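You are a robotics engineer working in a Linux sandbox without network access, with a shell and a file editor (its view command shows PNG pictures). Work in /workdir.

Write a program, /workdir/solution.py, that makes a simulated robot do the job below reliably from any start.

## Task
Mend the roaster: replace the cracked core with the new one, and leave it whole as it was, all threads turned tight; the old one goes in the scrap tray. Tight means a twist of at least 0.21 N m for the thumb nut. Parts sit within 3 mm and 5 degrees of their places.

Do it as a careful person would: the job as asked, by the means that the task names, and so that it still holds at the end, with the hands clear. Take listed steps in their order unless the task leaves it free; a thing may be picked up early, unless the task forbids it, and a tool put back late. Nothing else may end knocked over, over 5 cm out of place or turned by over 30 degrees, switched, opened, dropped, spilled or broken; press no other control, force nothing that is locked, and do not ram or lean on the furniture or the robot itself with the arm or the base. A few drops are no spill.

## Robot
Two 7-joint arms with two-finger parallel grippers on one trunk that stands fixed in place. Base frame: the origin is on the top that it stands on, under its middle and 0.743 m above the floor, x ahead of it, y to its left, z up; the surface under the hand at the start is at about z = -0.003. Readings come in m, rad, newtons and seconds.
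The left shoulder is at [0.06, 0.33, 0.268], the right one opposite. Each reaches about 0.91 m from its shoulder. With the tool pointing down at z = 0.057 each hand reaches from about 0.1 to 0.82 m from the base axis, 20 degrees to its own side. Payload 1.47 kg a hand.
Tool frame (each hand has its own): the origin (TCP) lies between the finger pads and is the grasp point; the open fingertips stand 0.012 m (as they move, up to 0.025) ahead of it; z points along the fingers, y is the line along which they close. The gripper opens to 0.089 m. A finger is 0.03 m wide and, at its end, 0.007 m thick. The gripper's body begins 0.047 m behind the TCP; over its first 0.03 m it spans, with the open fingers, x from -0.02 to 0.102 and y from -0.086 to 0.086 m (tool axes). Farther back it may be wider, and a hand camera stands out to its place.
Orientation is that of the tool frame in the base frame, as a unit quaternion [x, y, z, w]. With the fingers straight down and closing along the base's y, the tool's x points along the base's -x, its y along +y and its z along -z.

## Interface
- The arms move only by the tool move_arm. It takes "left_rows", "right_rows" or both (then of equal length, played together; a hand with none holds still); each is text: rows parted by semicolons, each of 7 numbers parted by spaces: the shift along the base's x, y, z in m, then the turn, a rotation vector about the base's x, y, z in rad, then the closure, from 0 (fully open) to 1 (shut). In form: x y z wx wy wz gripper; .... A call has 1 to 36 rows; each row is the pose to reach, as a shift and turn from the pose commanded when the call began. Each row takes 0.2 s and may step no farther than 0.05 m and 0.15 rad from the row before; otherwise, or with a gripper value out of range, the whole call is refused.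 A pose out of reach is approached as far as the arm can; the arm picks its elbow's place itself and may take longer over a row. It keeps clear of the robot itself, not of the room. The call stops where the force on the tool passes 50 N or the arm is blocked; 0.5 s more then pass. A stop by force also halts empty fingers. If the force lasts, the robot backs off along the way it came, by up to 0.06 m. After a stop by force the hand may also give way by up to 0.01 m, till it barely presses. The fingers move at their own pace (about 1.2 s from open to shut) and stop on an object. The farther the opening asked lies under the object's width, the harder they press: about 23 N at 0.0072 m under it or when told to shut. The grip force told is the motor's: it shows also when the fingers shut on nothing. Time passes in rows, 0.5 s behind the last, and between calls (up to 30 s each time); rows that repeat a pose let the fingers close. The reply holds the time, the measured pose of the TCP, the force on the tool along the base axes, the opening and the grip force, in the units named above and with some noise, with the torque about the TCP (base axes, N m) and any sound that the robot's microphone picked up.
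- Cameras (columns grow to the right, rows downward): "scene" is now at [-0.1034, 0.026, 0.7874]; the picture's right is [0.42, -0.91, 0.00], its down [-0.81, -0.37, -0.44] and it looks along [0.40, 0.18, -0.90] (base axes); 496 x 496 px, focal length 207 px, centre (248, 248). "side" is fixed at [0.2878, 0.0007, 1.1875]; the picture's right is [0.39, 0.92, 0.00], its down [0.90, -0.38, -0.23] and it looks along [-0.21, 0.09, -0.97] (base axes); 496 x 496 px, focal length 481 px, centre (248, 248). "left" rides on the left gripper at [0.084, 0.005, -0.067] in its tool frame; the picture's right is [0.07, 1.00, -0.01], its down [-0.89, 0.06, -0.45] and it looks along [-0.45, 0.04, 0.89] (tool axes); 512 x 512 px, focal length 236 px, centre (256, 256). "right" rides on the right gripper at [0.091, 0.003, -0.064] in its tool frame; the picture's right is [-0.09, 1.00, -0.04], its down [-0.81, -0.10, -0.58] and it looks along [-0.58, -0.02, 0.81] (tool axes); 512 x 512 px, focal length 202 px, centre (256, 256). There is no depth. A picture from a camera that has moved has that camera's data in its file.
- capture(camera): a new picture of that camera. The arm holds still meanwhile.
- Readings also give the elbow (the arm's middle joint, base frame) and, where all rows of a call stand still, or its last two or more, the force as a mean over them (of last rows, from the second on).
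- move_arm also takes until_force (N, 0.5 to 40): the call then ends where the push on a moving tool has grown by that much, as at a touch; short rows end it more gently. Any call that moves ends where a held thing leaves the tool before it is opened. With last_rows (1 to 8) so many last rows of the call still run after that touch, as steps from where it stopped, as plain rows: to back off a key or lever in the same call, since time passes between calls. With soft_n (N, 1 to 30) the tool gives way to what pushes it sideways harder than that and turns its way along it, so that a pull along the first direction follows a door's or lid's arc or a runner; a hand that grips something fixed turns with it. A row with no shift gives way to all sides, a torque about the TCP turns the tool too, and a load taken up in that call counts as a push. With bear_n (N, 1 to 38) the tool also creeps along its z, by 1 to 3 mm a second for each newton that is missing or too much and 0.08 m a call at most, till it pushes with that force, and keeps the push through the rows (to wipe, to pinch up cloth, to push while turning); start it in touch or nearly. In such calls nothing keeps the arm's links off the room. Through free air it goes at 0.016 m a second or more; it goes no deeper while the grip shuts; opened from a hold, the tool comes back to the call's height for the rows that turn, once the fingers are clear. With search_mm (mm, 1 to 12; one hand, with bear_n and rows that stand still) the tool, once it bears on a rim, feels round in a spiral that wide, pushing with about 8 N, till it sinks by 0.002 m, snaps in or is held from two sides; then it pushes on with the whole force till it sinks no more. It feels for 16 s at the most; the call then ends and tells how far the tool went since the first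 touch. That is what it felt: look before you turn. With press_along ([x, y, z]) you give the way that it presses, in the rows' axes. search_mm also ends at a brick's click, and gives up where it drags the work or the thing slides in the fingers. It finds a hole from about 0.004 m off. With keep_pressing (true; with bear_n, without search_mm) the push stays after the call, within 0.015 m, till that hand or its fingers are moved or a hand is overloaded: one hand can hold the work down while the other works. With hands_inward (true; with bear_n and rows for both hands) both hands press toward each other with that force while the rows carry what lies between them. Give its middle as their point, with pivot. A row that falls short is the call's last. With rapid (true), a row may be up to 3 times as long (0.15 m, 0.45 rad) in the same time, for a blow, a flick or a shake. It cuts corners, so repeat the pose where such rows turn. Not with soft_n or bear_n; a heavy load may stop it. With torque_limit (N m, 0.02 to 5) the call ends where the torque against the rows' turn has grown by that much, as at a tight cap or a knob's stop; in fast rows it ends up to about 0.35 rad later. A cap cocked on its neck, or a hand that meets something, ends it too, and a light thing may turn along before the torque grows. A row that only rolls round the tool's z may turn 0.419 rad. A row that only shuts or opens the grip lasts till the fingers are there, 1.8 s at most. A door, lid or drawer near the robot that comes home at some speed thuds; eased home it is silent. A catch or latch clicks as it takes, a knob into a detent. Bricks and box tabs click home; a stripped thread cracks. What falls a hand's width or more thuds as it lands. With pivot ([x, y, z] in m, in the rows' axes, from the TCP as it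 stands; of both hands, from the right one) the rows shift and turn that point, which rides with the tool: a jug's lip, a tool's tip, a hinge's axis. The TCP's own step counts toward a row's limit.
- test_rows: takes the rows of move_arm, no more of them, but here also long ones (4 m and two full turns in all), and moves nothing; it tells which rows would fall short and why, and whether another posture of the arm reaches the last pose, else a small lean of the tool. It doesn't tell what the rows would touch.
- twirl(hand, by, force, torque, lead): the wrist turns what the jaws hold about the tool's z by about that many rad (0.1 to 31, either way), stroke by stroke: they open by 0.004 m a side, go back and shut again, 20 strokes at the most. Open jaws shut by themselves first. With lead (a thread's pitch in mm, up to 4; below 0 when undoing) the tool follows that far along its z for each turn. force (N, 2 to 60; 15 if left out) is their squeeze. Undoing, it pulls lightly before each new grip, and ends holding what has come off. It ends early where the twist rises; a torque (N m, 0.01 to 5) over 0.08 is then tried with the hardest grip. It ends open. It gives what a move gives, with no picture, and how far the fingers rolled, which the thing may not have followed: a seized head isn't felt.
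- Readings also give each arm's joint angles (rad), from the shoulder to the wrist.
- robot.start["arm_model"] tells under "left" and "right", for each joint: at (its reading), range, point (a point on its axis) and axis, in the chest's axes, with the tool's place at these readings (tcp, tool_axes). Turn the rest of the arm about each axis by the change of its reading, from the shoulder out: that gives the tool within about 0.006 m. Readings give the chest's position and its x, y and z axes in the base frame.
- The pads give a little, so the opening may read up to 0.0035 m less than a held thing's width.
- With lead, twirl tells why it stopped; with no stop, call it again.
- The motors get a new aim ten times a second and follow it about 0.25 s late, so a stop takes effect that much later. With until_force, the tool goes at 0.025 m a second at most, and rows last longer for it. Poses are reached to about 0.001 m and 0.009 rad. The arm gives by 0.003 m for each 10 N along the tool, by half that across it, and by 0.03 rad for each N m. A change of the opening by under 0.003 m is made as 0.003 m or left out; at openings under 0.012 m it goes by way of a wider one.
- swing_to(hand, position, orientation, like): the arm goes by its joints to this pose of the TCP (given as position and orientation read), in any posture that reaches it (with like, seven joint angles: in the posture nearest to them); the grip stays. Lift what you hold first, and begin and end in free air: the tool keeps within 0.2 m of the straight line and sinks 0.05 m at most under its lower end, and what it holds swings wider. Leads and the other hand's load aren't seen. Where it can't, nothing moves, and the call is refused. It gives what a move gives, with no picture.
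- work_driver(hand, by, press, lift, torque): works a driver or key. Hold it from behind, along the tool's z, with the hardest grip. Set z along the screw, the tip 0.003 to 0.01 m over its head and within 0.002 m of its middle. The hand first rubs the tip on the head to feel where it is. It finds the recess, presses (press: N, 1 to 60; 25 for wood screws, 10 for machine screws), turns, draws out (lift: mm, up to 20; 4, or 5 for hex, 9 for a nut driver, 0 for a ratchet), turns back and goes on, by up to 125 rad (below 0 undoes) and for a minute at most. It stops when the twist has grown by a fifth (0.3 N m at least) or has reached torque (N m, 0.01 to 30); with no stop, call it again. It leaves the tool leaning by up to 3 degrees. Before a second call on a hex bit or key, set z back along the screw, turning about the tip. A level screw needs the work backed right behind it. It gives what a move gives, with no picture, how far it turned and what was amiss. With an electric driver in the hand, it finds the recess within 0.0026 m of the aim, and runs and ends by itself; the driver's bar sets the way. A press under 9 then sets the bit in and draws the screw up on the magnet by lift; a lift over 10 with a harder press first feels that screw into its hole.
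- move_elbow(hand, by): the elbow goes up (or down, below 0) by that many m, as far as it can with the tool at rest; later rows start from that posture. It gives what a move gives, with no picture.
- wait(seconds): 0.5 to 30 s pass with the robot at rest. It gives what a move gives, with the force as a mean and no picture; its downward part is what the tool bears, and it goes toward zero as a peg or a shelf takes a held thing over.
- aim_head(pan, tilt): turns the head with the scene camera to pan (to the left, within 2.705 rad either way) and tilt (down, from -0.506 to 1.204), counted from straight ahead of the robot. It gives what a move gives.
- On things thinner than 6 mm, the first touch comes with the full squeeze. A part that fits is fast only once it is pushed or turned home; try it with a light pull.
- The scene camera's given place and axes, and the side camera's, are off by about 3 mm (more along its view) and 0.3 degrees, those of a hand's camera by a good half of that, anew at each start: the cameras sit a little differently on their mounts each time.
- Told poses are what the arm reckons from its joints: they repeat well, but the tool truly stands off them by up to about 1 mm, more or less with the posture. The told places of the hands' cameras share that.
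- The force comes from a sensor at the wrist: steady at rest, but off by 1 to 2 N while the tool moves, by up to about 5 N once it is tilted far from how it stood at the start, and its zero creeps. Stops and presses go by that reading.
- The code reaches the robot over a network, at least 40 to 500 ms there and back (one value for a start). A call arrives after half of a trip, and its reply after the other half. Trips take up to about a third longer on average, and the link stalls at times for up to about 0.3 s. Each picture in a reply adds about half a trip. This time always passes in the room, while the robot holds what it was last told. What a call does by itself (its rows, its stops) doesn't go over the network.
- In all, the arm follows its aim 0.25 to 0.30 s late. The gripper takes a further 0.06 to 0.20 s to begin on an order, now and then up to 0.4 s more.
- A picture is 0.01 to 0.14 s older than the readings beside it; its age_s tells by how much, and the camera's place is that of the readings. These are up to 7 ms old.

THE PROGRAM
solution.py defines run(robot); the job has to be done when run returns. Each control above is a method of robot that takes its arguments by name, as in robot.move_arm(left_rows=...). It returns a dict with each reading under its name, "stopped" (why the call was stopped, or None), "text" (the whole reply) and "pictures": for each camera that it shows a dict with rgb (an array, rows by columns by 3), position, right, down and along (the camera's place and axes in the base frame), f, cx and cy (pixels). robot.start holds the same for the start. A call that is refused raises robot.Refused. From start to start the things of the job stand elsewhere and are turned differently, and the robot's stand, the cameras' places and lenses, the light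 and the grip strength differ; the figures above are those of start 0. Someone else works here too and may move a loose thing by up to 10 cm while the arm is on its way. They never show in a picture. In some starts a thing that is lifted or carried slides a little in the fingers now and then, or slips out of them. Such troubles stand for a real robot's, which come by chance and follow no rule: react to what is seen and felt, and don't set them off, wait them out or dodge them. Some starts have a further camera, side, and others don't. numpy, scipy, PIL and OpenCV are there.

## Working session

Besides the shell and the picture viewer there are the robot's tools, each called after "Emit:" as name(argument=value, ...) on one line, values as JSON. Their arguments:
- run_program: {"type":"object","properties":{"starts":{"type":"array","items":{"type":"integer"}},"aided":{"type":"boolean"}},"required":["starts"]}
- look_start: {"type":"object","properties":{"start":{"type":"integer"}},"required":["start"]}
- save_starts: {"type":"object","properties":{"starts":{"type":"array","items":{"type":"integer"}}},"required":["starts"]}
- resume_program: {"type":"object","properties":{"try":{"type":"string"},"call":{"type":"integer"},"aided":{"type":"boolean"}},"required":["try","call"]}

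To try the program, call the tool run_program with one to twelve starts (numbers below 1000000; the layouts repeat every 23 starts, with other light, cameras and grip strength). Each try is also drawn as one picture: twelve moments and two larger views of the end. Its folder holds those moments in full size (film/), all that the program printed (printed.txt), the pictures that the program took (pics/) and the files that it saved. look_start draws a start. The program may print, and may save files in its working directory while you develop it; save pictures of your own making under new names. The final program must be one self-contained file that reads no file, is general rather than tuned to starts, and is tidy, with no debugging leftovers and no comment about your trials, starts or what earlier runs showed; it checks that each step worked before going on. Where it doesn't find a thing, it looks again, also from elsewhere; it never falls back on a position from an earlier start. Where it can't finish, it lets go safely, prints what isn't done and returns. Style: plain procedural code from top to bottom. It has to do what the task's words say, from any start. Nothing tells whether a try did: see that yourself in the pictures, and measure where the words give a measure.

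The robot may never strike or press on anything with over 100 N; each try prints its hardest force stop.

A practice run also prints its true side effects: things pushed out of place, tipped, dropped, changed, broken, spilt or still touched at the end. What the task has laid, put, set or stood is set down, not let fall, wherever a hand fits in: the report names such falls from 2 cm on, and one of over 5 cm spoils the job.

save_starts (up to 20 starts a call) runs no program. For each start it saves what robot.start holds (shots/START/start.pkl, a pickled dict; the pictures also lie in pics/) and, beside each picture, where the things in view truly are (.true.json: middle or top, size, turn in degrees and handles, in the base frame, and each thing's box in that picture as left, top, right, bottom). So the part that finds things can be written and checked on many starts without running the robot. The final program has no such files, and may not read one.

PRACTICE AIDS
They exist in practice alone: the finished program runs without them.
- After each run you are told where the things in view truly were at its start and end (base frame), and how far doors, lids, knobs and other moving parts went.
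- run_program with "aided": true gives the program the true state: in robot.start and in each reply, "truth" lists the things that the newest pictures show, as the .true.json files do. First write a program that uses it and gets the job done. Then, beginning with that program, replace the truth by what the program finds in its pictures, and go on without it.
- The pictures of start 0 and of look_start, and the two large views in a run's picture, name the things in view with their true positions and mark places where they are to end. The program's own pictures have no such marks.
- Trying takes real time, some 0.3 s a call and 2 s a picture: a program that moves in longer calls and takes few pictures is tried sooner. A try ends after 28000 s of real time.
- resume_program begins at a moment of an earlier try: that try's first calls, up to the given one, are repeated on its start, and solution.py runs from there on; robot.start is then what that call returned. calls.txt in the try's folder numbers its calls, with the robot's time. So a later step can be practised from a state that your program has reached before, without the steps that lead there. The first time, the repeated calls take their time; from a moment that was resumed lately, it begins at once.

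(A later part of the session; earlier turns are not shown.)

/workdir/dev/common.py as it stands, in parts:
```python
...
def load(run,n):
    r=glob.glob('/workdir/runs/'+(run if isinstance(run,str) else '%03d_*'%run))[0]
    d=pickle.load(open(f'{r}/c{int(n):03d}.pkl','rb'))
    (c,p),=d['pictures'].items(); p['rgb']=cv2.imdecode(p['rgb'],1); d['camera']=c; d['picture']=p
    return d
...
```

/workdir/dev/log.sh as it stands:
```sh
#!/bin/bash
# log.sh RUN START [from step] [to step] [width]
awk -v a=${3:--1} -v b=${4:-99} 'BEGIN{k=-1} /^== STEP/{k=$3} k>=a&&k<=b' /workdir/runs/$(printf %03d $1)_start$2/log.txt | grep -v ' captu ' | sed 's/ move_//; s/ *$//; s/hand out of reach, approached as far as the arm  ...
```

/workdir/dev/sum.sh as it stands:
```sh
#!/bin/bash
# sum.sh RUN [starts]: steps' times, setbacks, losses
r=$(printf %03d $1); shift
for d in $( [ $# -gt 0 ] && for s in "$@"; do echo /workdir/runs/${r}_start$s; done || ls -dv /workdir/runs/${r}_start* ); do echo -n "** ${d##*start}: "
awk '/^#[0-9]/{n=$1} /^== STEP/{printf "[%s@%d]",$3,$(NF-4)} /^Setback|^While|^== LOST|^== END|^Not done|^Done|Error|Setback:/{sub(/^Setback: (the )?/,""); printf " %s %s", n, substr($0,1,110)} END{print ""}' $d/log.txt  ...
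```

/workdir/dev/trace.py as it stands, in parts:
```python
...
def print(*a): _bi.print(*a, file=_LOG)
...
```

```bash
cd /workdir && dev/sum.sh 19; dev/log.sh 19 13 10 10 150 | grep -v "^   fit" | tail -n 90 | cut -c1-130
```

```text
** 0: [0@24][1@153][2@274][3@310][4@349][5@386] #220 swing_to was refused: it found no way there; nothing moved. #220 swing_to was refused: it found no way there; nothing moved. #220 swing_to was refused: it found no way there; nothing moved. #220 swing_to was refused: it found no way there; nothing moved. #220 swing_to was refused: it found no way there; nothing moved. #220 swing_to was refused: it found no way there; nothing moved. #220 swing_to was refused: it found no way there; nothing moved. #220 swing_to was refused: it found no way there; nothing moved. #220 <run_path>.Setback: the cracked core could not be brought to its place
** 2: [0@9][1@129] #120 swing_to was refused: it found no way there; nothing moved. #121 swing_to was refused: it found no way there; nothing moved. #123 swing_to was refused: it found no way there; nothing moved. #124 swing_to was refused: it found no way there; nothing moved. #124 swing_to was refused: it found no way there; nothing moved.[2@262] #147 left arm finds no clear route. #147 left arm finds no clear route. #147 left arm finds no clear route. #147 left arm finds no clear route.[3@298] #167 left arm finds no clear route. #168 left arm finds no clear route. #173 swing_to was refused: it found no way there; nothing moved.[4@360][5@404][6@444][7@491][8@540][9@576] #322 right arm was stopped in row 5 (right hand): the held thing left the tool; the commanded pose is now the measu #322 == LOST lid [0.203,0.13,0.087] [([0.212, 0.108, 0.014], 0)][10@650] #487 first nut does not sit right. #586 first nut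 does not come off.[11@1274] #792 second nut does not go into its seat. #855 fingers did not close on the second nut. #956 roaster is nowhere to be seen. #959 == LOST second nut [0.19,-0.
** 3: [0@16][1@138][2@272][3@305] #184 yoke did not come down where it should.[4@379][5@420][6@454] #247 swing_to was refused: it found no way there; nothing moved.[7@510][8@557][9@601] #333 lid has left the right hand. #333 == LOST lid [0.296,0.179,0.004] [([0.295, 0.179, 0.016], 0)][10@665][11@853] #552 second nut does not go into its seat. #622 second nut does not go into its seat. #693 second nut does not go into its seat. #765 second nut does not go into its seat. #837 second nut does not go into its seat. #843 left arm was stopped in row 5 (left hand): the held thing left the tool; the commanded pose is now the measure #843 == LOST second nut [0.335,0.015,0.069] [] #853 == LOST second nut [0.286,0.026,-0.005] [] #868 second nut is caught. #879 second nut is caught. #879 <run_path>.Setback: the second nut could not be brought to its place
** 13: [0@21][1@134][2@326][3@373] #232 swing_to was refused: it found no way there; nothing moved.[4@412][5@450][6@495] #309 left arm cannot get out of the way.[7@588][8@632][9@673][10@714][11@888] #596 second nut does not go into its seat. #652 second nut does not go into its seat. #671 left arm was stopped in row 5 (left hand): the held thing left the tool; the commanded pose is now the measure #671 == LOST second nut [0.245,0.025,0.072] [([0.2, -0.09, 0.183], 0), ([0.265, 0.019, 0.009], 89)] #686 left arm was stopped (left hand): the arm was blocked; the commanded pose is now the measured one. #716 no hand can get at the second nut. #716 no hand can get at the second nut. #716 no hand can get at the second nut. #716 no hand can get at the second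 nut. #716 <run_path>.Setback: the second nut could not be brought to its place
#431 733.3 l [0.2445,0.0251,0.0512] y0.79 F[-0.2,0.,0.3] Mz-0.01 g0.0375/0
#432 735.8 l [0.2445,0.0255,0.0215] y0.79 F[-0.1,0.1,0.4] Mz0.0 g0.0375/0 until=3.0
#433 737.5 l [0.2445,0.0256,0.0216] y0.79 F[-0.,-0.,0.6] Mz-0.01 g0.0276/21
#434 738.9 l [0.2443,0.0256,0.0273] y0.79 F[-0.1,0.1,-0.4] Mz-0.02 g0.0276/20 err[-0.7,0.6,-0.]t0/0.0 until=9.0
#435 740.8 l [0.2449,0.0259,0.1119] y0.79 F[-0.1,0.1,-0.4] Mz-0.01 g0.0276/21 err[-0.1,-0.1,0.6]t0/0.0
  plan left seated room 0.025 lean 0.00 stroke -5.2 [0.2,-0.09,0.177]
#436 742.8 swing l [0.1994,-0.09,0.344] y1.18 F[-0.2,0.2,-0.2] Mz-0.02 g0.0276/21 q[1.18,-0.12,0.07,1.84,0.01,1.42,2.42] dq0.04 er
#437 744.1 swing l [0.1996,-0.0898,0.2638] y1.18 F[-0.2,0.3,-0.5] Mz-0.01 g0.0276/21 q[1.16,-0.11,0.09,2.06,0.01,1.19,2.42] dq0.05
#439 745.9 l [0.1995,-0.0886,0.2634] y1.18 F[-0.2,0.,-0.1] Mz-0.01 g0.0276/21 err[-0.5,0.4,-0.3]t0/0.0
#440 747.9 l [0.1998,-0.0891,0.2372] y1.18 F[0.,0.1,-0.1] Mz-0.01 g0.0276/21 err[-0.2,-0.1,-0.5]t0/0.1 until=3.0
#442 749.8 l [0.1999,-0.0892,0.2375] y1.18 F[-0.1,0.1,-0.1] Mz0.0 g0.0276/21 err[-0.3,-0.2,0.3]t0/0.0
#443 751.4 l [0.2,-0.0888,0.2191] y1.18 F[-0.1,-0.1,-0.1] Mz0.0 g0.0276/20 err[-0.2,0.2,0.9]t0/0.0 until=3.0
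#444 752.5 l [0.1999,-0.0888,0.2192] y1.18 F[-0.1,0.1,-0.2] Mz-0.01 g0.0276/20 err[-0.3,0.2,1.]t0/0.0
#445 755.1 l [0.1999,-0.0896,0.2086] y1.18 F[-0.2,-0.1,0.4] Mz-0.01 g0.0276/21 err[-0.3,0.4,0.4]t0/0.0 until=3.0 TOUCH
#446 756.3 l [0.1999,-0.0896,0.2086] y1.18 F[-0.2,-0.1,0.5] Mz-0.01 g0.0276/21 err[-0.3,0.4,0.4]t0/0.0 until=3.0 TOUCH
#447 759.8 l [0.2,-0.0894,0.2081] y2.23 F[0.3,-3.,-0.4] Mz0.02 g0.0276/21 torqu=0.16
#448 761.4 l [0.2004,-0.0885,0.2066] y2.23 F[-0.1,-0.7,0.2] Mz-0.01 g0.0368/0
#449 764.8 l [0.1995,-0.0896,0.2082] y1.18 F[-0.2,0.3,0.1] Mz-0.01 g0.0368/0
#451 766.8 l [0.1999,-0.0895,0.2082] y1.18 F[0.,0.1,0.2] Mz-0.02 g0.0276/21
#452 770.2 l [0.1999,-0.0896,0.2072] y2.22 F[-0.4,1.1,3.1] Mz0.01 g0.0276/21 torqu=0.16
#453 771.7 l [0.2001,-0.0893,0.2067] y2.23 F[-0.2,0.3,1.] Mz-0.01 g0.0368/0
#454 775.1 l [0.2,-0.0898,0.2072] y1.19 F[0.,0.3,0.2] Mz-0.01 g0.0368/0
#456 777.1 l [0.2,-0.0898,0.2072] y1.18 F[-0.4,0.4,0.5] Mz-0.01 g0.0276/21
#457 780.6 l [0.2002,-0.0895,0.2063] y2.23 F[-0.1,0.1,0.4] Mz-0.01 g0.0276/21 torqu=0.16
#458 781.9 l [0.2002,-0.0896,0.2063] y2.23 F[-0.2,0.1,0.3] Mz-0.01 g0.0368/0
#459 785.5 l [0.1993,-0.0895,0.2061] y1.18 F[-0.1,0.2,0.3] Mz-0.01 g0.0368/0
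#461 787.5 l [0.1996,-0.0897,0.2063] y1.18 F[0.2,-0.1,0.3] Mz0.0 g0.0276/21
#462 791.0 l [0.2001,-0.0897,0.2054] y2.23 F[-0.3,0.1,0.6] Mz-0.01 g0.0276/21 torqu=0.16
#463 792.4 l [0.2001,-0.0897,0.2054] y2.23 F[-0.1,0.1,0.4] Mz-0.01 g0.0368/0
#464 795.8 l [0.1997,-0.09,0.2059] y1.18 F[0.,0.2,0.4] Mz-0.01 g0.0368/0
#466 797.8 l [0.1997,-0.0897,0.2051] y1.18 F[0.,0.1,0.5] Mz-0.01 g0.0276/21
#467 801.3 l [0.2003,-0.0899,0.2043] y2.23 F[0.4,0.2,0.5] Mz-0.04 g0.0276/21 torqu=0.16
#468 802.8 l [0.2003,-0.0899,0.2043] y2.23 F[-0.1,0.1,0.3] Mz-0.01 g0.0368/0
#469 806.2 l [0.1994,-0.0896,0.205] y1.18 F[-0.5,0.3,-0.1] Mz-0.01 g0.0368/0
#471 808.4 l [0.1998,-0.0896,0.2051] y1.18 F[-0.,0.2,0.3] Mz-0.03 g0.0276/22
#472 811.9 l [0.2005,-0.0898,0.2042] y2.23 F[2.3,-0.2,0.2] Mz0.02 g0.0276/21 torqu=0.16
#473 813.3 l [0.1993,-0.0895,0.2042] y2.23 F[0.8,0.1,0.2] Mz-0.01 g0.0368/0
#474 816.8 l [0.1997,-0.0894,0.2038] y1.18 F[0.,0.1,0.3] Mz-0.02 g0.0368/0
#476 818.8 l [0.2001,-0.0896,0.2037] y1.18 F[0.1,0.1,0.3] Mz-0.01 g0.0276/21
#477 819.9 l [0.2001,-0.0896,0.2036] y1.11 F[-0.2,0.,0.5] Mz0.02 g0.0276/21
#478 821.0 l [0.2001,-0.0896,0.2036] y1.04 F[-0.1,0.2,0.3] Mz0.0 g0.0276/21
#479 822.0 l [0.2001,-0.0896,0.2036] y0.97 F[0.,0.3,0.7] Mz-0.01 g0.0276/21
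#480 823.1 l [0.2001,-0.0896,0.2036] y0.90 F[0.,0.2,0.3] Mz0.0 g0.0276/21
#481 824.2 l [0.2001,-0.0896,0.2036] y0.83 F[0.1,0.2,0.4] Mz0.0 g0.0276/21
#482 825.3 l [0.2001,-0.0896,0.2036] y0.76 F[0.,0.4,0.4] Mz0.02 g0.0276/21
#483 826.7 l [0.2,-0.0896,0.2036] y0.76 F[-0.,0.3,0.2] Mz-0.01 g0.0368/0
#484 828.0 l [0.2004,-0.0894,0.2034] y1.19 F[-0.2,0.3,0.3] Mz-0.01 g0.0368/0
#486 830.0 l [0.2002,-0.0894,0.2034] y1.18 F[-0.5,0.6,0.5] Mz0.0 g0.0276/20
#487 833.6 l [0.1999,-0.0891,0.2024] y2.23 F[0.1,-1.,0.4] Mz-0.04 g0.0276/21 torqu=0.16
#488 835.0 l [0.2,-0.0892,0.2028] y2.23 F[-0.1,-0.,-0.6] Mz-0.01 g0.0368/0
#489 838.5 l [0.1995,-0.089,0.2025] y1.18 F[-0.3,0.5,0.1] Mz-0.01 g0.0368/0
#491 840.7 l [0.1998,-0.0892,0.2026] y1.18 F[0.1,0.3,0.1] Mz0.01 g0.0276/21
#492 841.7 l [0.1998,-0.0892,0.2026] y1.11 F[0.,0.5,0.4] Mz0.01 g0.0276/21
#493 842.8 l [0.1999,-0.0892,0.2026] y1.05 F[0.1,0.3,0.5] Mz0.02 g0.0276/21
#494 843.8 l [0.1999,-0.0892,0.2026] y0.97 F[0.,0.1,0.4] Mz0.02 g0.0276/21
#495 844.9 l [0.1999,-0.0892,0.2026] y0.90 F[0.,0.1,0.6] Mz0.02 g0.0276/21
#496 846.0 l [0.1999,-0.0892,0.2026] y0.83 F[-0.3,0.1,0.5] Mz-0.01 g0.0276/21
#497 847.0 l [0.1999,-0.0892,0.2025] y0.76 F[-0.4,0.,0.3] Mz0.02 g0.0276/21
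#498 848.3 l [0.1999,-0.0892,0.2026] y0.76 F[-0.2,0.2,0.2] Mz-0.01 g0.0368/0
#499 849.6 l [0.1997,-0.0892,0.2023] y1.19 F[-0.3,0.1,0.3] Mz-0.01 g0.0368/0
#501 851.6 l [0.1998,-0.0893,0.2024] y1.18 F[0.1,-0.1,0.3] Mz-0.01 g0.0281/20
#502 853.6 l [0.1999,-0.0892,0.202] y-0.69 F[0.3,-0.6,0.3] Mz-0.16 g0.0271/20 torqu=0.16 TORQUE
#503 854.9 l [0.1999,-0.0893,0.202] y-0.69 F[-0.1,0.1,0.2] Mz-0.01 g0.0363/0
#504 856.8 l [0.1995,-0.089,0.2028] y1.18 F[0.,0.,0.2] Mz-0.01 g0.0363/0
#506 858.8 l [0.2,-0.0891,0.2027] y1.18 F[0.8,-0.5,0.2] Mz0.0 g0.0281/21
#507 859.8 l [0.2,-0.0891,0.2027] y1.12 F[0.7,0.,0.6] Mz0.11 g0.0281/21
#508 860.9 l [0.2,-0.0891,0.2027] y1.05 F[0.2,-0.1,0.2] Mz0.13 g0.0281/21
#509 861.9 l [0.2,-0.0891,0.2027] y0.98 F[0.1,-0.2,0.3] Mz0.15 g0.0281/20
#510 863.0 l [0.2001,-0.0893,0.2029] y0.91 F[0.3,-0.2,0.1] Mz0.18 g0.0281/21
#511 864.1 l [0.2,-0.0893,0.2028] y0.84 F[-0.2,-0.2,0.3] Mz0.14 g0.0281/20
#512 865.2 l [0.2,-0.0893,0.2025] y0.77 F[-0.2,0.,0.3] Mz0.09 g0.0281/21
#513 866.4 l [0.1998,-0.0895,0.2022] y0.70 F[-0.3,0.,0.3] Mz0.11 g0.0281/21
#514 868.2 l [0.1999,-0.0894,0.202] y0.63 F[0.6,-2.,-2.2] Mz0.05 g0.0281/21
#515 869.2 l [0.2005,-0.089,0.2019] y0.56 F[1.5,-0.6,-3.1] Mz0.05 g0.0276/21
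#516 870.3 l [0.2002,-0.0892,0.2019] y0.49 F[2.2,1.8,-2.7] Mz0.1 g0.0271/20
#517 871.3 l [0.2002,-0.0892,0.2019] y0.42 F[1.1,-0.5,-3.4] Mz0.13 g0.0271/21
#518 872.5 l [0.2001,-0.0892,0.2019] y0.35 F[0.6,-0.3,-3.3] Mz0.12 g0.0271/20
#519 873.5 l [0.2001,-0.0893,0.2019] y0.28 F[0.4,-1.,-3.6] Mz0.21 g0.0271/21
#520 874.6 l [0.2001,-0.0893,0.2019] y0.21 F[0.2,-0.8,-3.3] Mz0.15 g0.0271/21
#521 875.6 l [0.2002,-0.0892,0.2019] y0.14 F[0.1,-0.8,-3.4] Mz0.15 g0.0271/21
#522 876.7 l [0.2002,-0.0893,0.2019] y0.07 F[-0.2,-0.6,-3.4] Mz0.18 g0.0271/20
#523 877.7 l [0.2002,-0.0893,0.2019] y0.00 F[-0.1,-0.7,-3.5] Mz0.17 g0.0271/21
#524 878.8 l [0.2002,-0.0893,0.2019] y-0.06 F[2.2,-1.2,-3.9] Mz0.18 g0.0271/21
#525 879.8 l [0.2001,-0.0893,0.2019] y-0.14 F[0.6,-0.3,-3.2] Mz0.21 g0.0271/21
#526 880.9 l [0.2001,-0.0892,0.2019] y-0.21 F[0.,-0.7,-3.4] Mz0.22 g0.0276/21
#527 881.9 l [0.2,-0.0892,0.2019] y-0.27 F[0.2,-0.6,-3.4] Mz0.18 g0.0276/21
#528 883.2 l [0.2,-0.0892,0.2019] y-0.35 F[0.3,-0.5,-3.2] Mz0.24 g0.0276/21
#529 884.3 l [0.2,-0.0892,0.2019] y-0.42 F[0.,-0.3,-3.1] Mz0.29 g0.0276/20
#530 886.5 l [0.1994,-0.0897,0.2019] y-0.42 F[-0.,0.1,-0.8] Mz-0.01 g0.0375/0
#531 888.2 l [0.1997,-0.0896,0.2675] y-0.42 F[-0.2,0.2,0.3] Mz-0.01 g0.0375/0
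```

```bash
cd /workdir && cat > dev/nutz.py <<'E'
# nutz.py RUN START from to : true nut heights and yoke pose at each capture
import sys,pickle,glob,numpy as np
r='/workdir/runs/%03d_start%s'%(int(sys.argv[1]),sys.argv[2]); a,b=int(sys.argv[3]),int(sys.argv[4])
for f in sorted(glob.glob(r+'/c*.pkl'),key=lambda f:int(f.split('/c')[-1][:-4])):
    n=int(f.split('/c')[-1][:-4])
    if a<=n<=b:
        d=pickle.load(open(f,'rb')); s=str(n)
        for t in d.get('truth',[]):
            if 'centre' not in t: continue
            if t['name']=='thumb nut' and t['foot_top_z'][0]>0.1: s+=f" nut {t['foot_top_z']} y{t['yaw']} t{t['tilt']}"
            if t['name']=='clamp yoke': s+=f" yoke {t['foot_top_z']} t{t['tilt']}"
            if t['name']=='roaster base': s+=f" base {t['centre'][:2]} y{t['yaw']}"
        s+=' model '+str([round(float(v['place'][2]),4) for k,v in d['THINGS'].items() if 'nut' in k and v['where']=='seated'])
        print(s)
E
python3 dev/nutz.py 19 13 0 22; python3 dev/nutz.py 19 13 440 535; echo; python3 dev/nutz.py 19 3 0 15;  grep "== STEP 1[01]" runs/019_start3/log.txt;  python3 dev/nutz.py 19 3 385 490; python3 - <<'E'
import pickle
d=pickle.load(open('/workdir/runs/019_start13/c505.pkl','rb'))
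for t in d['truth']: print(t)
E
```

```text
2 base [0.172, -0.162] y-107.0 yoke [0.164, 0.176] t0 nut [0.176, 0.192] y-107.0 t0 nut [0.176, 0.192] y-107.0 t0 model []
7 base [0.172, -0.162] y-107.0 yoke [0.164, 0.176] t0 nut [0.176, 0.192] y-107.0 t0 nut [0.176, 0.192] y-107.0 t0 model [0.1763, 0.1763]
9 base [0.172, -0.162] y-107.0 yoke [0.164, 0.176] t0 nut [0.176, 0.192] y-107.0 t0 nut [0.176, 0.192] y-107.0 t0 model [0.1763, 0.1763]
10 base [0.172, -0.162] y-107.0 yoke [0.164, 0.176] t0 nut [0.176, 0.192] y-107.0 t0 nut [0.176, 0.192] y-107.0 t0 model [0.1765, 0.1765]
12 base [0.172, -0.162] y-107.0 yoke [0.164, 0.176] t0 nut [0.176, 0.192] y-107.0 t0 nut [0.176, 0.192] y-107.0 t0 model [0.1765, 0.1765]
14 base [0.172, -0.162] y-107.0 yoke [0.164, 0.176] t0 nut [0.176, 0.192] y-107.0 t0 nut [0.176, 0.192] y-107.0 t0 model [0.1765, 0.1765]
18 base [0.172, -0.162] y-107.0 yoke [0.164, 0.176] t0 nut [0.176, 0.192] y-107.0 t0 nut [0.176, 0.192] y-107.0 t0 model [0.1765, 0.1765]
20 base [0.172, -0.162] y-107.0 yoke [0.164, 0.176] t0 nut [0.176, 0.192] y-107.0 t0 nut [0.176, 0.192] y-107.0 t0 model [0.1764, 0.1764]
441 base [0.172, -0.162] y-107.0 yoke [0.164, 0.176] t0 nut [0.211, 0.228] y170.0 t0 model []
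450 base [0.172, -0.162] y-107.0 yoke [0.164, 0.176] t0 nut [0.181, 0.198] y-130.0 t0 model [0.1816]
455 base [0.172, -0.162] y-107.0 yoke [0.164, 0.176] t0 nut [0.18, 0.197] y-70.0 t0 model [0.1807]
460 base [0.172, -0.162] y-107.0 yoke [0.164, 0.176] t0 nut [0.179, 0.196] y-10.0 t0 model [0.1799]
465 base [0.172, -0.162] y-107.0 yoke [0.164, 0.176] t0 nut [0.178, 0.195] y50.0 t0 model [0.1787]
470 base [0.172, -0.162] y-107.0 yoke [0.164, 0.176] t0 nut [0.177, 0.194] y110.0 t0 model [0.1781]
475 base [0.172, -0.162] y-107.0 yoke [0.164, 0.176] t0 nut [0.177, 0.193] y170.0 t0 model [0.177]
485 base [0.172, -0.162] y-107.0 yoke [0.164, 0.176] t0 nut [0.177, 0.193] y146.0 t0 model [0.1771]
490 base [0.172, -0.162] y-107.0 yoke [0.164, 0.176] t0 nut [0.176, 0.192] y-154.0 t0 model [0.1761]
500 base [0.172, -0.162] y-107.0 yoke [0.164, 0.176] t0 nut [0.176, 0.192] y-178.0 t0 model [0.176]
505 base [0.172, -0.162] y-107.0 yoke [0.163, 0.182] t2 nut [0.175, 0.192] y65.0 t0 model [0.1759]
532 base [0.172, -0.162] y-107.0 yoke [0.162, 0.186] t4 nut [0.175, 0.192] y-6.0 t0 model [0.1753]
535 base [0.172, -0.162] y-107.0 yoke [0.162, 0.186] t4 nut [0.175, 0.192] y-6.0 t0 model [0.1757]

2 base [0.187, -0.129] y-65.0 yoke [0.162, 0.173] t0 nut [0.173, 0.189] y-65.0 t0 nut [0.173, 0.189] y-65.0 t0 model []
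7 base [0.187, -0.129] y-65.0 yoke [0.162, 0.173] t0 nut [0.173, 0.189] y-65.0 t0 nut [0.173, 0.189] y-65.0 t0 model [0.171, 0.171]
9 base [0.187, -0.129] y-65.0 yoke [0.162, 0.173] t0 nut [0.173, 0.189] y-65.0 t0 nut [0.173, 0.189] y-65.0 t0 model [0.171, 0.171]
10 base [0.187, -0.129] y-65.0 yoke [0.162, 0.173] t0 nut [0.173, 0.189] y-65.0 t0 nut [0.173, 0.189] y-65.0 t0 model [0.173, 0.173]
13 base [0.187, -0.129] y-65.0 yoke [0.162, 0.173] t0 nut [0.173, 0.189] y-65.0 t0 nut [0.173, 0.189] y-65.0 t0 model [0.173, 0.173]
15 base [0.187, -0.129] y-65.0 yoke [0.162, 0.173] t0 nut [0.173, 0.189] y-65.0 t0 nut [0.173, 0.189] y-65.0 t0 model [0.1731, 0.1731]
== STEP 10 first nut seated after call 367 t 665.5 scale 1.0320 table -0.0030
== STEP 11 second nut seated after call 486 t 853.8 scale 1.0320 table -0.0030
390 base [0.187, -0.129] y-65.0 yoke [0.162, 0.173] t0 nut [0.182, 0.198] y-90.0 t0 model []
398 base [0.188, -0.13] y-64.0 yoke [0.162, 0.173] t0 nut [0.179, 0.195] y-30.0 t0 model [0.1796]
404 base [0.188, -0.13] y-64.0 yoke [0.162, 0.173] t0 nut [0.178, 0.194] y30.0 t0 model [0.1782]
409 base [0.188, -0.13] y-64.0 yoke [0.162, 0.173] t0 nut [0.177, 0.194] y90.0 t0 model [0.1772]
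414 base [0.188, -0.13] y-64.0 yoke [0.162, 0.173] t0 nut [0.176, 0.193] y150.0 t0 model [0.1765]
419 base [0.188, -0.13] y-64.0 yoke [0.162, 0.173] t0 nut [0.176, 0.192] y-150.0 t0 model [0.1755]
424 base [0.188, -0.13] y-64.0 yoke [0.162, 0.173] t0 nut [0.175, 0.191] y-90.0 t0 model [0.1746]
429 base [0.188, -0.13] y-64.0 yoke [0.162, 0.173] t0 nut [0.174, 0.19] y-29.0 t0 model [0.1736]
439 base [0.188, -0.13] y-64.0 yoke [0.162, 0.173] t0 nut [0.174, 0.19] y-54.0 t0 model [0.1737]
444 base [0.188, -0.13] y-64.0 yoke [0.162, 0.173] t0 nut [0.173, 0.189] y6.0 t0 model [0.1728]
454 base [0.188, -0.13] y-64.0 yoke [0.162, 0.173] t0 nut [0.173, 0.189] y-18.0 t0 model [0.1729]
459 base [0.188, -0.13] y-64.0 yoke [0.159, 0.183] t4 nut [0.172, 0.188] y43.0 t0 model [0.1721]
486 base [0.188, -0.13] y-64.0 yoke [0.158, 0.189] t6 nut [0.172, 0.188] y-31.0 t0 model [0.1718]
{'name': 'roaster base', 'centre': [0.172, -0.162, 0.091], 'size': [0.18, 0.193, 0.193], 'yaw': -107.0, 'tilt': 0, 'foot_top_z': [-0.005, 0.187]}
{'name': 'new core', 'centre': [0.179, -0.163, 0.092], 'size': [0.063, 0.063, 0.131], 'yaw': -38.0, 'tilt': 0, 'foot_top_z': [0.026, 0.157]}
{'name': 'roaster jacket', 'centre': [0.179, -0.163, 0.112], 'size': [0.126, 0.126, 0.172], 'yaw': -168.0, 'tilt': 0, 'foot_top_z': [0.026, 0.198]}
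{'name': 'clamp yoke', 'centre': [0.179, -0.163, 0.172], 'size': [0.186, 0.092, 0.012], 'yaw': -106.0, 'tilt': 2, 'foot_top_z': [0.163, 0.182]}
{'name': 'roaster lid', 'centre': [0.179, -0.164, 0.209], 'size': [0.065, 0.065, 0.039], 'yaw': 164.0, 'tilt': 0, 'foot_top_z': [0.189, 0.228]}
{'name': 'thumb nut', 'centre': [0.2, -0.09, 0.184], 'size': [0.028, 0.028, 0.017], 'yaw': 65.0, 'tilt': 0, 'foot_top_z': [0.175, 0.192]}
{'name': 'thumb nut', 'centre': [0.165, 0.074, 0.003], 'size': [0.028, 0.028, 0.017], 'yaw': 9.0, 'tilt': 0, 'foot_top_z': [-0.005, 0.011]}
{'name': 'cracked core', 'centre': [0.127, -0.536, 0.064], 'size': [0.063, 0.063, 0.131], 'yaw': -66.0, 'tilt': 0, 'foot_top_z': [-0.001, 0.129]}
{'name': 'scrap tray', 'top': [0.126, -0.533, -0.001], 'size': [0.138, 0.159], 'yaw': -89.0}
{'name': 'leaflet', 'centre': [0.444, -0.108, 0.123], 'size': [0.407, 0.186, 0.257], 'yaw': -101.0, 'tilt': 0, 'foot_top_z': [-0.005, 0.252]}
```

```bash
cd /workdir && dev/log.sh 19 3 10 10 150 | grep -v "^   fit" | tail -n 34 | awk '{print $1,$5,$6,$7,$8,$9,$10}' | paste - - ; python3 dev/nutz.py 19 2 440 500; dev/log.sh 19 2 10 10 150 | grep -v "^   fit" | awk '{n=substr($1,2)+0} n>=455&&n<=500{print $1,$5,$6,$7,$8,$9,$10}' | paste - -; python3 dev/nutz.py 19 13 20 100 | cut -c1-150; cat runs/019_start13/printed.txt | head; ls runs/019_start13 | grep -v pkl
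```

```text
#450 y0.42 F[-1.9,1.9,0.5] Mz0.04 g0.0274/28  	#451 y0.35 F[-2.3,1.7,0.5] Mz0.03 g0.027/28  
#452 y0.35 F[-0.1,0.9,0.4] Mz0.02 g0.0361/0  	#453 y0.76 F[0.5,0.7,0.3] Mz0.01 g0.0361/0  
#455 y0.76 F[0.6,0.6,0.3] Mz0.01 g0.0274/28  	#456 y1.81 F[-0.4,1.,0.2] Mz0.01 g0.0274/28 torqu=0.16 
#457 y1.81 F[0.5,0.6,0.3] Mz0.0 g0.0361/0  	#458 y0.76 F[0.4,0.6,0.2] Mz0.01 g0.0361/0  
#460 y0.76 F[0.5,1.2,0.7] Mz0.01 g0.0274/28  	#461 y0.69 F[0.2,0.6,0.2] Mz0.1 g0.0274/28  
#462 y0.63 F[0.,0.8,0.5] Mz0.13 g0.0274/28  	#463 y0.56 F[0.3,1.1,0.3] Mz0.12 g0.0274/28  
#464 y0.49 F[0.7,0.9,0.4] Mz0.13 g0.0274/28  	#465 y0.41 F[0.2,-0.3,0.7] Mz0.14 g0.0274/28  
#466 y0.34 F[0.4,-0.7,0.2] Mz0.13 g0.0274/28  	#467 y0.28 F[0.4,0.3,0.5] Mz0.2 g0.0274/28  
#468 y0.21 F[0.,0.8,0.3] Mz0.13 g0.0274/28  	#469 y0.13 F[0.3,0.4,0.2] Mz0.09 g0.027/28  
#470 y0.06 F[0.2,1.1,0.5] Mz0.16 g0.0262/28  	#471 y0.00 F[0.4,0.8,0.1] Mz0.13 g0.0262/27  
#472 y-0.07 F[-0.2,3.6,1.7] Mz0.22 g0.0262/28  	#473 y-0.14 F[0.1,4.6,1.7] Mz0.13 g0.0262/27  
#474 y-0.22 F[0.,5.4,1.2] Mz0.2 g0.0262/28  	#475 y-0.28 F[0.,4.1,1.1] Mz0.32 g0.0262/28  
#476 y-0.35 F[-0.1,4.5,1.7] Mz0.28 g0.0262/28  	#477 y-0.42 F[-0.3,4.1,1.2] Mz0.27 g0.0262/28  
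#478 y-0.49 F[0.3,5.4,1.1] Mz0.19 g0.0262/28  	#479 y-0.56 F[0.2,4.8,1.4] Mz0.17 g0.0262/28  
#480 y-0.64 F[-0.1,4.9,1.] Mz0.19 g0.0262/28  	#481 y-0.70 F[0.,5.1,1.1] Mz0.16 g0.0262/28  
#482 y-0.77 F[0.3,4.4,1.3] Mz0.29 g0.0262/28  	#483 y-0.84 F[0.1,4.7,1.1] Mz0.2 g0.0262/28  
#484 y-0.84 F[0.6,0.8,0.2] Mz0.01 g0.0376/0  	#485 y-0.85 F[0.7,0.6,0.3] Mz0.02 g0.0376/0  
444 base [0.174, -0.146] y-77.0 yoke [0.149, 0.167] t3 nut [0.16, 0.175] y-124.0 t0 model [0.1596]
449 base [0.174, -0.146] y-77.0 yoke [0.147, 0.173] t5 nut [0.16, 0.175] y124.0 t0 model [0.1594]
476 base [0.174, -0.146] y-77.0 yoke [0.146, 0.177] t7 nut [0.159, 0.175] y50.0 t0 model [0.1592]
481 base [0.173, -0.146] y-77.0 yoke [0.146, 0.178] t7 nut [0.159, 0.175] y47.0 t0 model [0.1593]
487 base [0.173, -0.146] y-77.0 yoke [0.146, 0.178] t7 nut [0.159, 0.175] y44.0 t0 model [0.1586]
489 base [0.173, -0.146] y-77.0 yoke [0.146, 0.178] t7 nut [0.159, 0.175] y44.0 t0 model [0.1586]
491 base [0.173, -0.146] y-77.0 yoke [0.146, 0.178] t7 nut [0.159, 0.175] y44.0 t0 model [0.159]
498 base [0.173, -0.146] y-77.0 yoke [0.15, 0.161] t0 nut [0.16, 0.175] y-15.0 t0 model [0.1601]
#455 y2.85 F[0.3,-1.2,0.1] Mz0.17 g0.0257/28  	#456 y2.78 F[-0.6,-1.4,0.3] Mz0.18 g0.0257/28  
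#457 y2.71 F[0.4,-1.6,0.4] Mz0.15 g0.0257/28  	#458 y2.64 F[-0.3,-0.9,0.4] Mz0.23 g0.0257/28  
#459 y2.57 F[-1.8,-0.5,0.2] Mz0.17 g0.0251/28  	#460 y2.50 F[-4.8,-0.8,0.3] Mz0.16 g0.0251/28  
#461 y2.43 F[-0.6,-1.3,0.2] Mz0.17 g0.0248/28  	#462 y2.36 F[-0.3,0.3,0.3] Mz0.23 g0.0248/28  
#463 y2.29 F[-0.8,-0.5,0.3] Mz0.32 g0.0248/28  	#464 y2.22 F[0.5,-0.8,0.2] Mz0.19 g0.0248/28  
#465 y2.14 F[-0.5,1.2,0.3] Mz0.06 g0.0248/28  	#466 y2.08 F[0.3,0.1,0.5] Mz0.07 g0.0248/28  
#467 y2.01 F[-0.5,-0.8,0.3] Mz0.05 g0.0248/28  	#468 y1.94 F[-0.7,0.4,0.6] Mz0.12 g0.0248/28  
#469 y1.87 F[0.5,-0.4,0.7] Mz0.11 g0.0248/28  	#470 y1.80 F[0.1,1.1,0.5] Mz0.13 g0.0248/28  
#471 y1.73 F[0.7,-0.7,0.7] Mz0.13 g0.0248/28  	#472 y1.66 F[0.,-0.3,0.1] Mz0.11 g0.0248/28  
#473 y1.59 F[0.1,0.,0.4] Mz0.05 g0.0248/28  	#474 y1.58 F[-0.1,0.,0.2] Mz0.0 g0.0337/0  
#475 y-3.09 F[0.2,-0.8,3.1] Mz0.0 g0.0337/0  	#477 y-3.09 F[0.,0.1,3.1] Mz0.03 g0.0248/28  
#478 y-3.14 F[-2.,-2.6,2.1] Mz-0.14 g0.0248/28 torqu=0.16 TORQUE	#479 y-3.14 F[-0.6,-0.1,0.8] Mz-0.01 g0.0337/0  
#480 y-3.09 F[1.1,-0.6,2.6] Mz-0.02 g0.0337/0  	#482 y-3.09 F[1.5,-0.4,2.7] Mz-0.03 g0.0337/0  
#483 y-3.09 F[1.5,-2.8,4.9] Mz0.0 g0.0248/28  	#484 y3.13 F[0.3,-5.6,4.3] Mz0.31 g0.0248/28  
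#485 y3.13 F[0.1,-0.8,0.7] Mz0.0 g0.0376/0  	#486 y3.13 F[0.1,0.,0.] Mz-0.01 g0.0376/0  
#488 [0.1944,-0.2132,0.2484] y-1.96 F[0.3,0.1,0.] Mz0.01 g0.0376/0 q[0.61,-1.14,0.07,2.77,0.06,1.52,2.6]	#490 y-1.96 F[0.,-0.1,-0.2] Mz0.0 g0.0376/0  
#492 y-1.96 F[0.4,0.,0.] Mz0.0 g0.0376/0  	#493 y-1.96 F[0.3,0.1,0.4] Mz0.01 g0.0376/0 until=3.0 
#494 y-1.96 F[-0.4,-0.1,1.] Mz-0.02 g0.0251/28  	#495 y-3.01 F[-0.4,0.6,0.3] Mz0.01 g0.0251/28  
#496 y-3.01 F[0.1,0.3,0.1] Mz0.01 g0.034/0  	#497 y-1.96 F[0.3,-0.1,0.2] Mz0.0 g0.034/0  
#499 y-1.96 F[0.5,-0.2,0.3] Mz0.01 g0.0251/28  	#500 y-3.01 F[-0.5,1.5,1.1] Mz0.04 g0.0251/28  
20 base [0.172, -0.162] y-107.0 yoke [0.164, 0.176] t0 nut [0.176, 0.192] y-107.0 t0 nut [0.176, 0.192] y-107.0 t0 model [0.1764, 0.1764]
27 base [0.172, -0.162] y-107.0 yoke [0.164, 0.176] t0 nut [0.177, 0.193] y-168.0 t0 nut [0.176, 0.192] y-107.0 t0 model [0.1772, 0.1764]
32 base [0.172, -0.162] y-107.0 yoke [0.164, 0.176] t0 nut [0.177, 0.194] y132.0 t0 nut [0.176, 0.192] y-107.0 t0 model [0.1778, 0.1764]
37 base [0.172, -0.162] y-107.0 yoke [0.164, 0.176] t0 nut [0.178, 0.195] y72.0 t0 nut [0.176, 0.192] y-107.0 t0 model [0.1786, 0.1764]
42 base [0.172, -0.162] y-107.0 yoke [0.164, 0.176] t0 nut [0.179, 0.196] y12.0 t0 nut [0.176, 0.192] y-107.0 t0 model [0.1795, 0.1764]
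47 base [0.172, -0.162] y-107.0 yoke [0.164, 0.176] t0 nut [0.18, 0.197] y-48.0 t0 nut [0.176, 0.192] y-107.0 t0 model [0.1805, 0.1764]
52 base [0.172, -0.162] y-107.0 yoke [0.164, 0.176] t0 nut [0.181, 0.198] y-108.0 t0 nut [0.176, 0.192] y-107.0 t0 model [0.1812, 0.1764]
59 base [0.172, -0.162] y-107.0 yoke [0.164, 0.176] t0 nut [0.182, 0.198] y-168.0 t0 nut [0.176, 0.192] y-107.0 t0 model [0.1819, 0.1764]
67 base [0.172, -0.162] y-107.0 yoke [0.164, 0.176] t0 nut [0.176, 0.192] y-107.0 t0 model [0.1764]
74 base [0.172, -0.162] y-107.0 yoke [0.164, 0.176] t0 nut [0.176, 0.192] y-107.0 t0 model [0.1764]
77 base [0.172, -0.162] y-107.0 yoke [0.164, 0.176] t0 nut [0.176, 0.192] y-107.0 t0 model [0.1764]
79 base [0.172, -0.162] y-107.0 yoke [0.164, 0.176] t0 nut [0.176, 0.192] y-107.0 t0 model [0.1772]
86 base [0.172, -0.162] y-107.0 yoke [0.164, 0.176] t0 nut [0.176, 0.193] y14.0 t0 model [0.1777]
91 base [0.172, -0.162] y-107.0 yoke [0.164, 0.176] t0 nut [0.176, 0.193] y134.0 t0 model [0.1779]
96 base [0.172, -0.162] y-107.0 yoke [0.164, 0.176] t0 nut [0.177, 0.193] y-106.0 t0 model [0.1782]
calls.txt
film
film.png
log.txt
pics
printed.txt
solution.py
```

```bash
cd /workdir && grep -l -i "twirl" runs/*/calls.txt; grep -h -i "twirl" runs/*/log.txt runs/*/printed.txt | cut -c1-420 | head -20
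```

```text
runs/004_start2/calls.txt
runs/012_start2/calls.txt
runs/014_start0/calls.txt
runs/014_start13/calls.txt
runs/014_start17/calls.txt
runs/014_start21/calls.txt
runs/014_start3/calls.txt
runs/014_start9/calls.txt
#10 31.1 twirl right [0.1458,0.0779,0.1942] yaw-2.71 F[-0.23,-0.29,-0.39] M[0.03,-0.06,0.] g0.04/0.1 {'by': 1.0, 'force': 30, 'torque': 0.26, 'lead': 1}  {'fingers rolled': 0.995, 'strokes': 2}
#8 25.9 twirl left [0.2012,-0.0899,0.2038] yaw-0.34 F[-0.13,-0.08,0.05] M[0.04,0.,0.] g0.0432/0.0 {'by': 1.0, 'force': 30, 'torque': 0.26, 'lead': 1} the twist at the wrist rose to the torque asked for {'fingers rolled': 0.436, 'strokes': 2}
#8 24.7 twirl left [0.1332,-0.0915,0.1819] yaw-0.92 F[0.,-0.21,-0.21] M[0.05,-0.01,0.01] g0.0376/0.0 {'by': 1.0, 'force': 30, 'torque': 0.26, 'lead': 1} the twist at the wrist rose to the torque asked for {'fingers rolled': 0.122, 'strokes': 2}
#9 24.7 twirl left [0.1054,-0.0872,0.1891] yaw-0.54 F[-0.05,-0.26,0.33] M[0.04,-0.02,0.] g0.038/0.1 {'by': 1.0, 'force': 30, 'torque': 0.26, 'lead': 1} the twist at the wrist rose to the torque asked for {'fingers rolled': 0.157, 'strokes': 2}
#9 25.7 twirl left [0.1608,-0.0594,0.1994] yaw-0.72 F[0.05,0.1,-0.13] M[-0.03,0.,-0.01] g0.041/0.0 {'by': 1.0, 'force': 30, 'torque': 0.26, 'lead': 1} the twist at the wrist rose to the torque asked for {'fingers rolled': 0.017, 'strokes': 2}
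#9 28.4 twirl left [0.1338,-0.0779,0.1941] yaw-1.71 F[-0.33,-0.15,0.02] M[0.04,-0.04,0.] g0.0397/0.1 {'by': 1.0, 'force': 30, 'torque': 0.26, 'lead': 1}  {'fingers rolled': 0.995, 'strokes': 2}
twirl t 69.4 left [0.1633, -0.0754, 0.1892] F [0.1, -0.3, 0.0] M [0.05, 0.02, -0.01] gap 0.0383 0.0 q [0.206, -0.257, 1.065, 2.283, 0.264, 1.007, 1.292] None {'hardest press of base, trunk or arm so far': '94 N', 'stops so far': 4, 'fingers rolled': -6.283, 'strokes': 4} []
twirl t 107.6 left [0.1631, -0.0754, 0.1901] F [0.2, -0.2, -0.1] M [0.03, 0.04, 0.01] gap 0.0383 0.1 q [0.305, -0.213, 0.974, 2.278, 0.213, 1.007, 1.332] None {'hardest press of base, trunk or arm so far': '94 N', 'stops so far': 4, 'fingers rolled': -6.283, 'strokes': 4} []
twirl t 145.3 left [0.1638, -0.0755, 0.1912] F [0.0, 0.0, -0.1] M [0.0, -0.01, 0.0] gap 0.0383 0.1 q [0.358, -0.197, 0.923, 2.276, 0.192, 1.007, 1.346] None {'hardest press of base, trunk or arm so far': '94 N', 'stops so far': 4, 'fingers rolled': -6.283, 'strokes': 4} []
twirl t 183.0 left [0.1635, -0.0754, 0.1922] F [0.2, 0.0, -0.1] M [0.0, 0.03, 0.01] gap 0.0383 0.1 q [0.363, -0.197, 0.916, 2.272, 0.195, 1.012, 1.335] None {'hardest press of base, trunk or arm so far': '94 N', 'stops so far': 4, 'fingers rolled': -6.283, 'strokes': 4} []
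twirl t 220.8 left [0.1633, -0.0754, 0.1933] F [-0.1, -0.2, 0.1] M [0.03, -0.04, 0.01] gap 0.0383 0.1 q [0.363, -0.195, 0.916, 2.267, 0.192, 1.019, 1.335] None {'hardest press of base, trunk or arm so far': '94 N', 'stops so far': 4, 'fingers rolled': -6.283, 'strokes': 4} []
twirl t 258.7 left [0.1641, -0.0755, 0.1949] F [0.2, -0.1, 0.2] M [0.04, 0.04, 0.0] gap 0.0383 0.0 q [0.363, -0.195, 0.916, 2.262, 0.185, 1.026, 1.339] None {'hardest press of base, trunk or arm so far': '94 N', 'stops so far': 4, 'fingers rolled': -6.283, 'strokes': 4} []
#71 402.3 twirl left [0.1638,-0.0749,0.1851] yaw-0.29 F[0.13,0.26,0.06] M[-0.03,-0.01,0.01] g0.0376/0.0 {'by': 1.0, 'force': 30, 'torque': 0.3, 'lead': 1}  {'fingers rolled': 0.995, 'strokes': 2}
```

```bash
cd /workdir && ls runs | tr '\n' ' '; for s in 0 13 17 21 3 9; do grep -A3 "twirl" runs/014_start$s/log.txt | cut -c1-260 | head -4; done; head -c 2500 runs/015_start*/log.txt | cut -c1-200 | head -40
```

```text
003_start2 004_start2 005_start2 006_start2 007_start2 008_start2 009_start2 010_start2 011_start2 012_start2 013_start1 013_start17 014_start0 014_start13 014_start17 014_start21 014_start3 014_start9 015_start1 015_start17 017_start3 018_start0 018_start1 018_start13 018_start17 018_start2 018_start21 018_start3 018_start7 019_start0 019_start13 019_start2 019_start3 #10 31.1 twirl right [0.1458,0.0779,0.1942] yaw-2.71 F[-0.23,-0.29,-0.39] M[0.03,-0.06,0.] g0.04/0.1 {'by': 1.0, 'force': 30, 'torque': 0.26, 'lead': 1}  {'fingers rolled': 0.995, 'strokes': 2}
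#11 None capture right   {'taken': ''}
   NUT [-108.0]
#12 33.0 move_arm right [0.1459,0.0776,0.1942] yaw-2.71 F[-0.14,-1.01,0.04] M[0.09,-0.06,0.] g0.026/23.0   
#8 25.9 twirl left [0.2012,-0.0899,0.2038] yaw-0.34 F[-0.13,-0.08,0.05] M[0.04,0.,0.] g0.0432/0.0 {'by': 1.0, 'force': 30, 'torque': 0.26, 'lead': 1} the twist at the wrist rose to the torque asked for {'fingers rolled': 0.436, 'strokes': 2}
#9 None capture left   {'taken': ''}
   NUT [-117.0]
#10 28.2 move_arm left [0.2012,-0.0898,0.2038] yaw-0.34 F[-0.07,-0.1,0.12] M[0.02,0.05,0.02] g0.0281/21.4   
#8 24.7 twirl left [0.1332,-0.0915,0.1819] yaw-0.92 F[0.,-0.21,-0.21] M[0.05,-0.01,0.01] g0.0376/0.0 {'by': 1.0, 'force': 30, 'torque': 0.26, 'lead': 1} the twist at the wrist rose to the torque asked for {'fingers rolled': 0.122, 'strokes': 2}
#9 None capture left   {'taken': ''}
   NUT [-123.0]
#10 26.8 move_arm left [0.1332,-0.0915,0.1819] yaw-0.91 F[0.02,-0.23,-0.12] M[0.01,0.08,0.06] g0.0248/28.0   
#9 24.7 twirl left [0.1054,-0.0872,0.1891] yaw-0.54 F[-0.05,-0.26,0.33] M[0.04,-0.02,0.] g0.038/0.1 {'by': 1.0, 'force': 30, 'torque': 0.26, 'lead': 1} the twist at the wrist rose to the torque asked for {'fingers rolled': 0.157, 'strokes': 2}
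#10 None capture left   {'taken': ''}
   NUT [73.0]
#11 26.3 move_arm left [0.1054,-0.0872,0.1891] yaw-0.54 F[-0.08,-0.24,0.39] M[0.07,-0.04,0.14] g0.0244/21.7   
#9 25.7 twirl left [0.1608,-0.0594,0.1994] yaw-0.72 F[0.05,0.1,-0.13] M[-0.03,0.,-0.01] g0.041/0.0 {'by': 1.0, 'force': 30, 'torque': 0.26, 'lead': 1} the twist at the wrist rose to the torque asked for {'fingers rolled': 0.017, 'strokes': 2}
#10 None capture left   {'taken': ''}
   NUT [-75.0]
#11 27.7 move_arm left [0.1608,-0.0594,0.1994] yaw-0.72 F[-0.03,0.1,0.] M[0.,-0.08,0.15] g0.0274/27.8   
#9 28.4 twirl left [0.1338,-0.0779,0.1941] yaw-1.71 F[-0.33,-0.15,0.02] M[0.04,-0.04,0.] g0.0397/0.1 {'by': 1.0, 'force': 30, 'torque': 0.26, 'lead': 1}  {'fingers rolled': 0.995, 'strokes': 2}
#10 None capture left   {'taken': ''}
   NUT [-94.0]
#11 30.2 move_arm left [0.1338,-0.078,0.1941] yaw-1.71 F[-0.22,-0.07,0.2] M[-0.03,-0.03,-0.1] g0.0265/27.2   
==> runs/015_start1/log.txt <==
nut dist 0.09395312685247482
#1 2.5 swing_to left cpu0.9 [0.4496,0.6323,0.3541] yaw2.87 F[0.,0.1,-0.3] M[-0.02,-0.01,-0.01] g0.0888/0.0 q[-1.26,0.07,0.63,1.61,-0.04,1.48,2.24] dq0.198   
other [-2.56  1.45  1.86  1.12 -1.58  1.88  2.47] 0.1087797847828865
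#2 4.1 move_arm right [0.3273,-0.33,0.3574] yaw-3.14 F[0.,-0.02,0.02] M[-0.02,0.01,-0.01] g0.034/0.0   
plan 0.025 [ 0.59  0.24  1.16  1.82 -0.23  1.24 -2.64] [ 0.59  0.24  1.16  1.82 -0.23  1.24 -2.64]
#3 8.0 swing_to right [0.3433,-0.0751,0.2983] yaw0.62 F[-0.1,0.1,0.3] M[0.,-0.02,0.] g0.034/0.0 q[-0.11,-0.3,0.81,2.03,0.06,1.47,0.02] dq0.034   
#4 11.8 swing_to right [0.0196,0.1747,0.2608] yaw-1.83 F[0.2,0.3,-0.4] M[-0.03,0.01,0.] g0.034/0.1 q[0.59,0.24,1.17,1.82,-0.23,1.24,-2.63] dq0.006   
NEAR lean 0 dy 0 d 0.122 gap 0.034 [42  5]  the other arm
NEAR lean 0 dy -0.5 d 0.114 gap 0.018 [35  5]  the other arm
NEAR lean 0 dy -1.0 d 0.116 gap 0.005 [34  5]  the other arm
NEAR lean 0 dy -1.5 d 0.124 gap -0.000 [34  5]  the other arm
NEAR lean 0.15 dy 0 d 0.110 gap 0.035 [41  6]  the other arm
NEAR lean 0.15 dy -0.5 d 0.106 gap 0.023 [35  5]  the other arm
NEAR lean 0.15 dy -1.0 d 0.108 gap 0.006 [34  5]  the other arm
NEAR lean 0.15 dy -1.5 d 0.124 gap 0.002 [34  5]  the other arm
NEAR lean 0.3 dy 0 d 0.096 gap 0.030 [31  3]  the other arm
NEAR lean 0.3 dy -0.5 d 0.096 gap 0.021 [31  3]  the other arm
NEAR lean 0.3 dy -1.0 d 0.100 gap 0.009 [34  5]  the other arm
NEAR lean 0.3 dy -1.5 d 0.122 gap 0.004 [34  5]  the other arm

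==> runs/015_start17/log.txt <==
nut dist 0.11059769980277902
#1 3.4 swing_to right cpu0.9 [0.353,-0.4306,0.3815] yaw-2.31 F[0.2,-0.5,0.4] M[0.07,0.03,0.] g0.0888/0.1 q[-0.74,-0.58,0.27,2.1,0.15,1.6,1.8] dq0.008   
#2 5.4 swing_to right [0.2365,-0.188,0.3895] yaw-1.46 F[0.5,-0.1,0.1] M[0.01,0.07,0.] g0.0888/0.1 q[0.,-0.9,0.33,2.22,0.26,1.79,1.74] dq0.015   
#3 7.9 swing_to right [0.1981,-0.1524,0.3044] yaw-0.92 F[0.2,0.,0.2] M[-0.01,0.02,0.01] g0.0888/0.0 q[0.68,-0.91,0.14,2.52,0.11,1.53,1.68] dq0.047   
#4 10.3 swing_to right [-0.1123,-0.2344,0.3298] yaw0.23 F[0.2,-0.1,0.5] M[0.02,0.03,0.01] g0.0888/0.0 q[1.75,-1.15,0.42,2.45,0.38,1.79,1.79] dq0.063   
#5 12.4 swing_to right [-0.0773,-0.4575,0.3244] yaw1.02 F[0.2,0.3,0.3] M[-0.05,0.04,0.] g0.0888/0.1 q[2.44,-1.45,0.5,2.43,0.56,2.07,1.78] dq0.061   
other [ 2.51 -1.42  0.49  2.44  0.55  2.03  1.84] 0.12543973827563767
#6 14.2 move_arm left [0.3178,-0.0406,0.4131] yaw3.14 F[0.,-0.06,-0.06] M[0.02,-0.01,0.] g0.0336/0.0   
plan 0.025 [ 0.99  0.13  0.51  1.8  -0.07  1.23  2.77] [ 0.99  0.13  0.51  1.8  -0.07  1.23  2.77]
#7 20.8 swing_to left [0.1102,-0.1781,0.2637] yaw1.25 F[0.3,0.1,-0.5] M[0.,0.03,0.] g0.0336/0.1 q[1.08,0.12,0.42,1.8,-0.06,1.23,2.77] dq0.097   
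NEAR lean 0 dy 0 d 0.128 gap 0.040 [42  5]  the other arm
NEAR lean 0 dy -0.5 d 0.128 gap 0.031 [35  5]  the other arm
NEAR lean 0 dy -1.0 d 0.118 gap 0.006 [34  5]  the other arm
NEAR lean 0 dy -1.5 d 0.126 gap 0.001 [34  5]  the other arm
NEAR lean 0.15 dy 0 d 0.114 gap 0.042 [35  5]  the other arm
NEAR lean 0.15 dy -0.5 d 0.118 gap 0.034 [35  5]  the other arm
NEAR lean 0.15 dy -1.0 d 0.108 gap 0.006 [34  5]  the other arm
NEAR lean 0.15 dy -1.5 d 0.124 gap 0.001 [34  5]  the other arm
```

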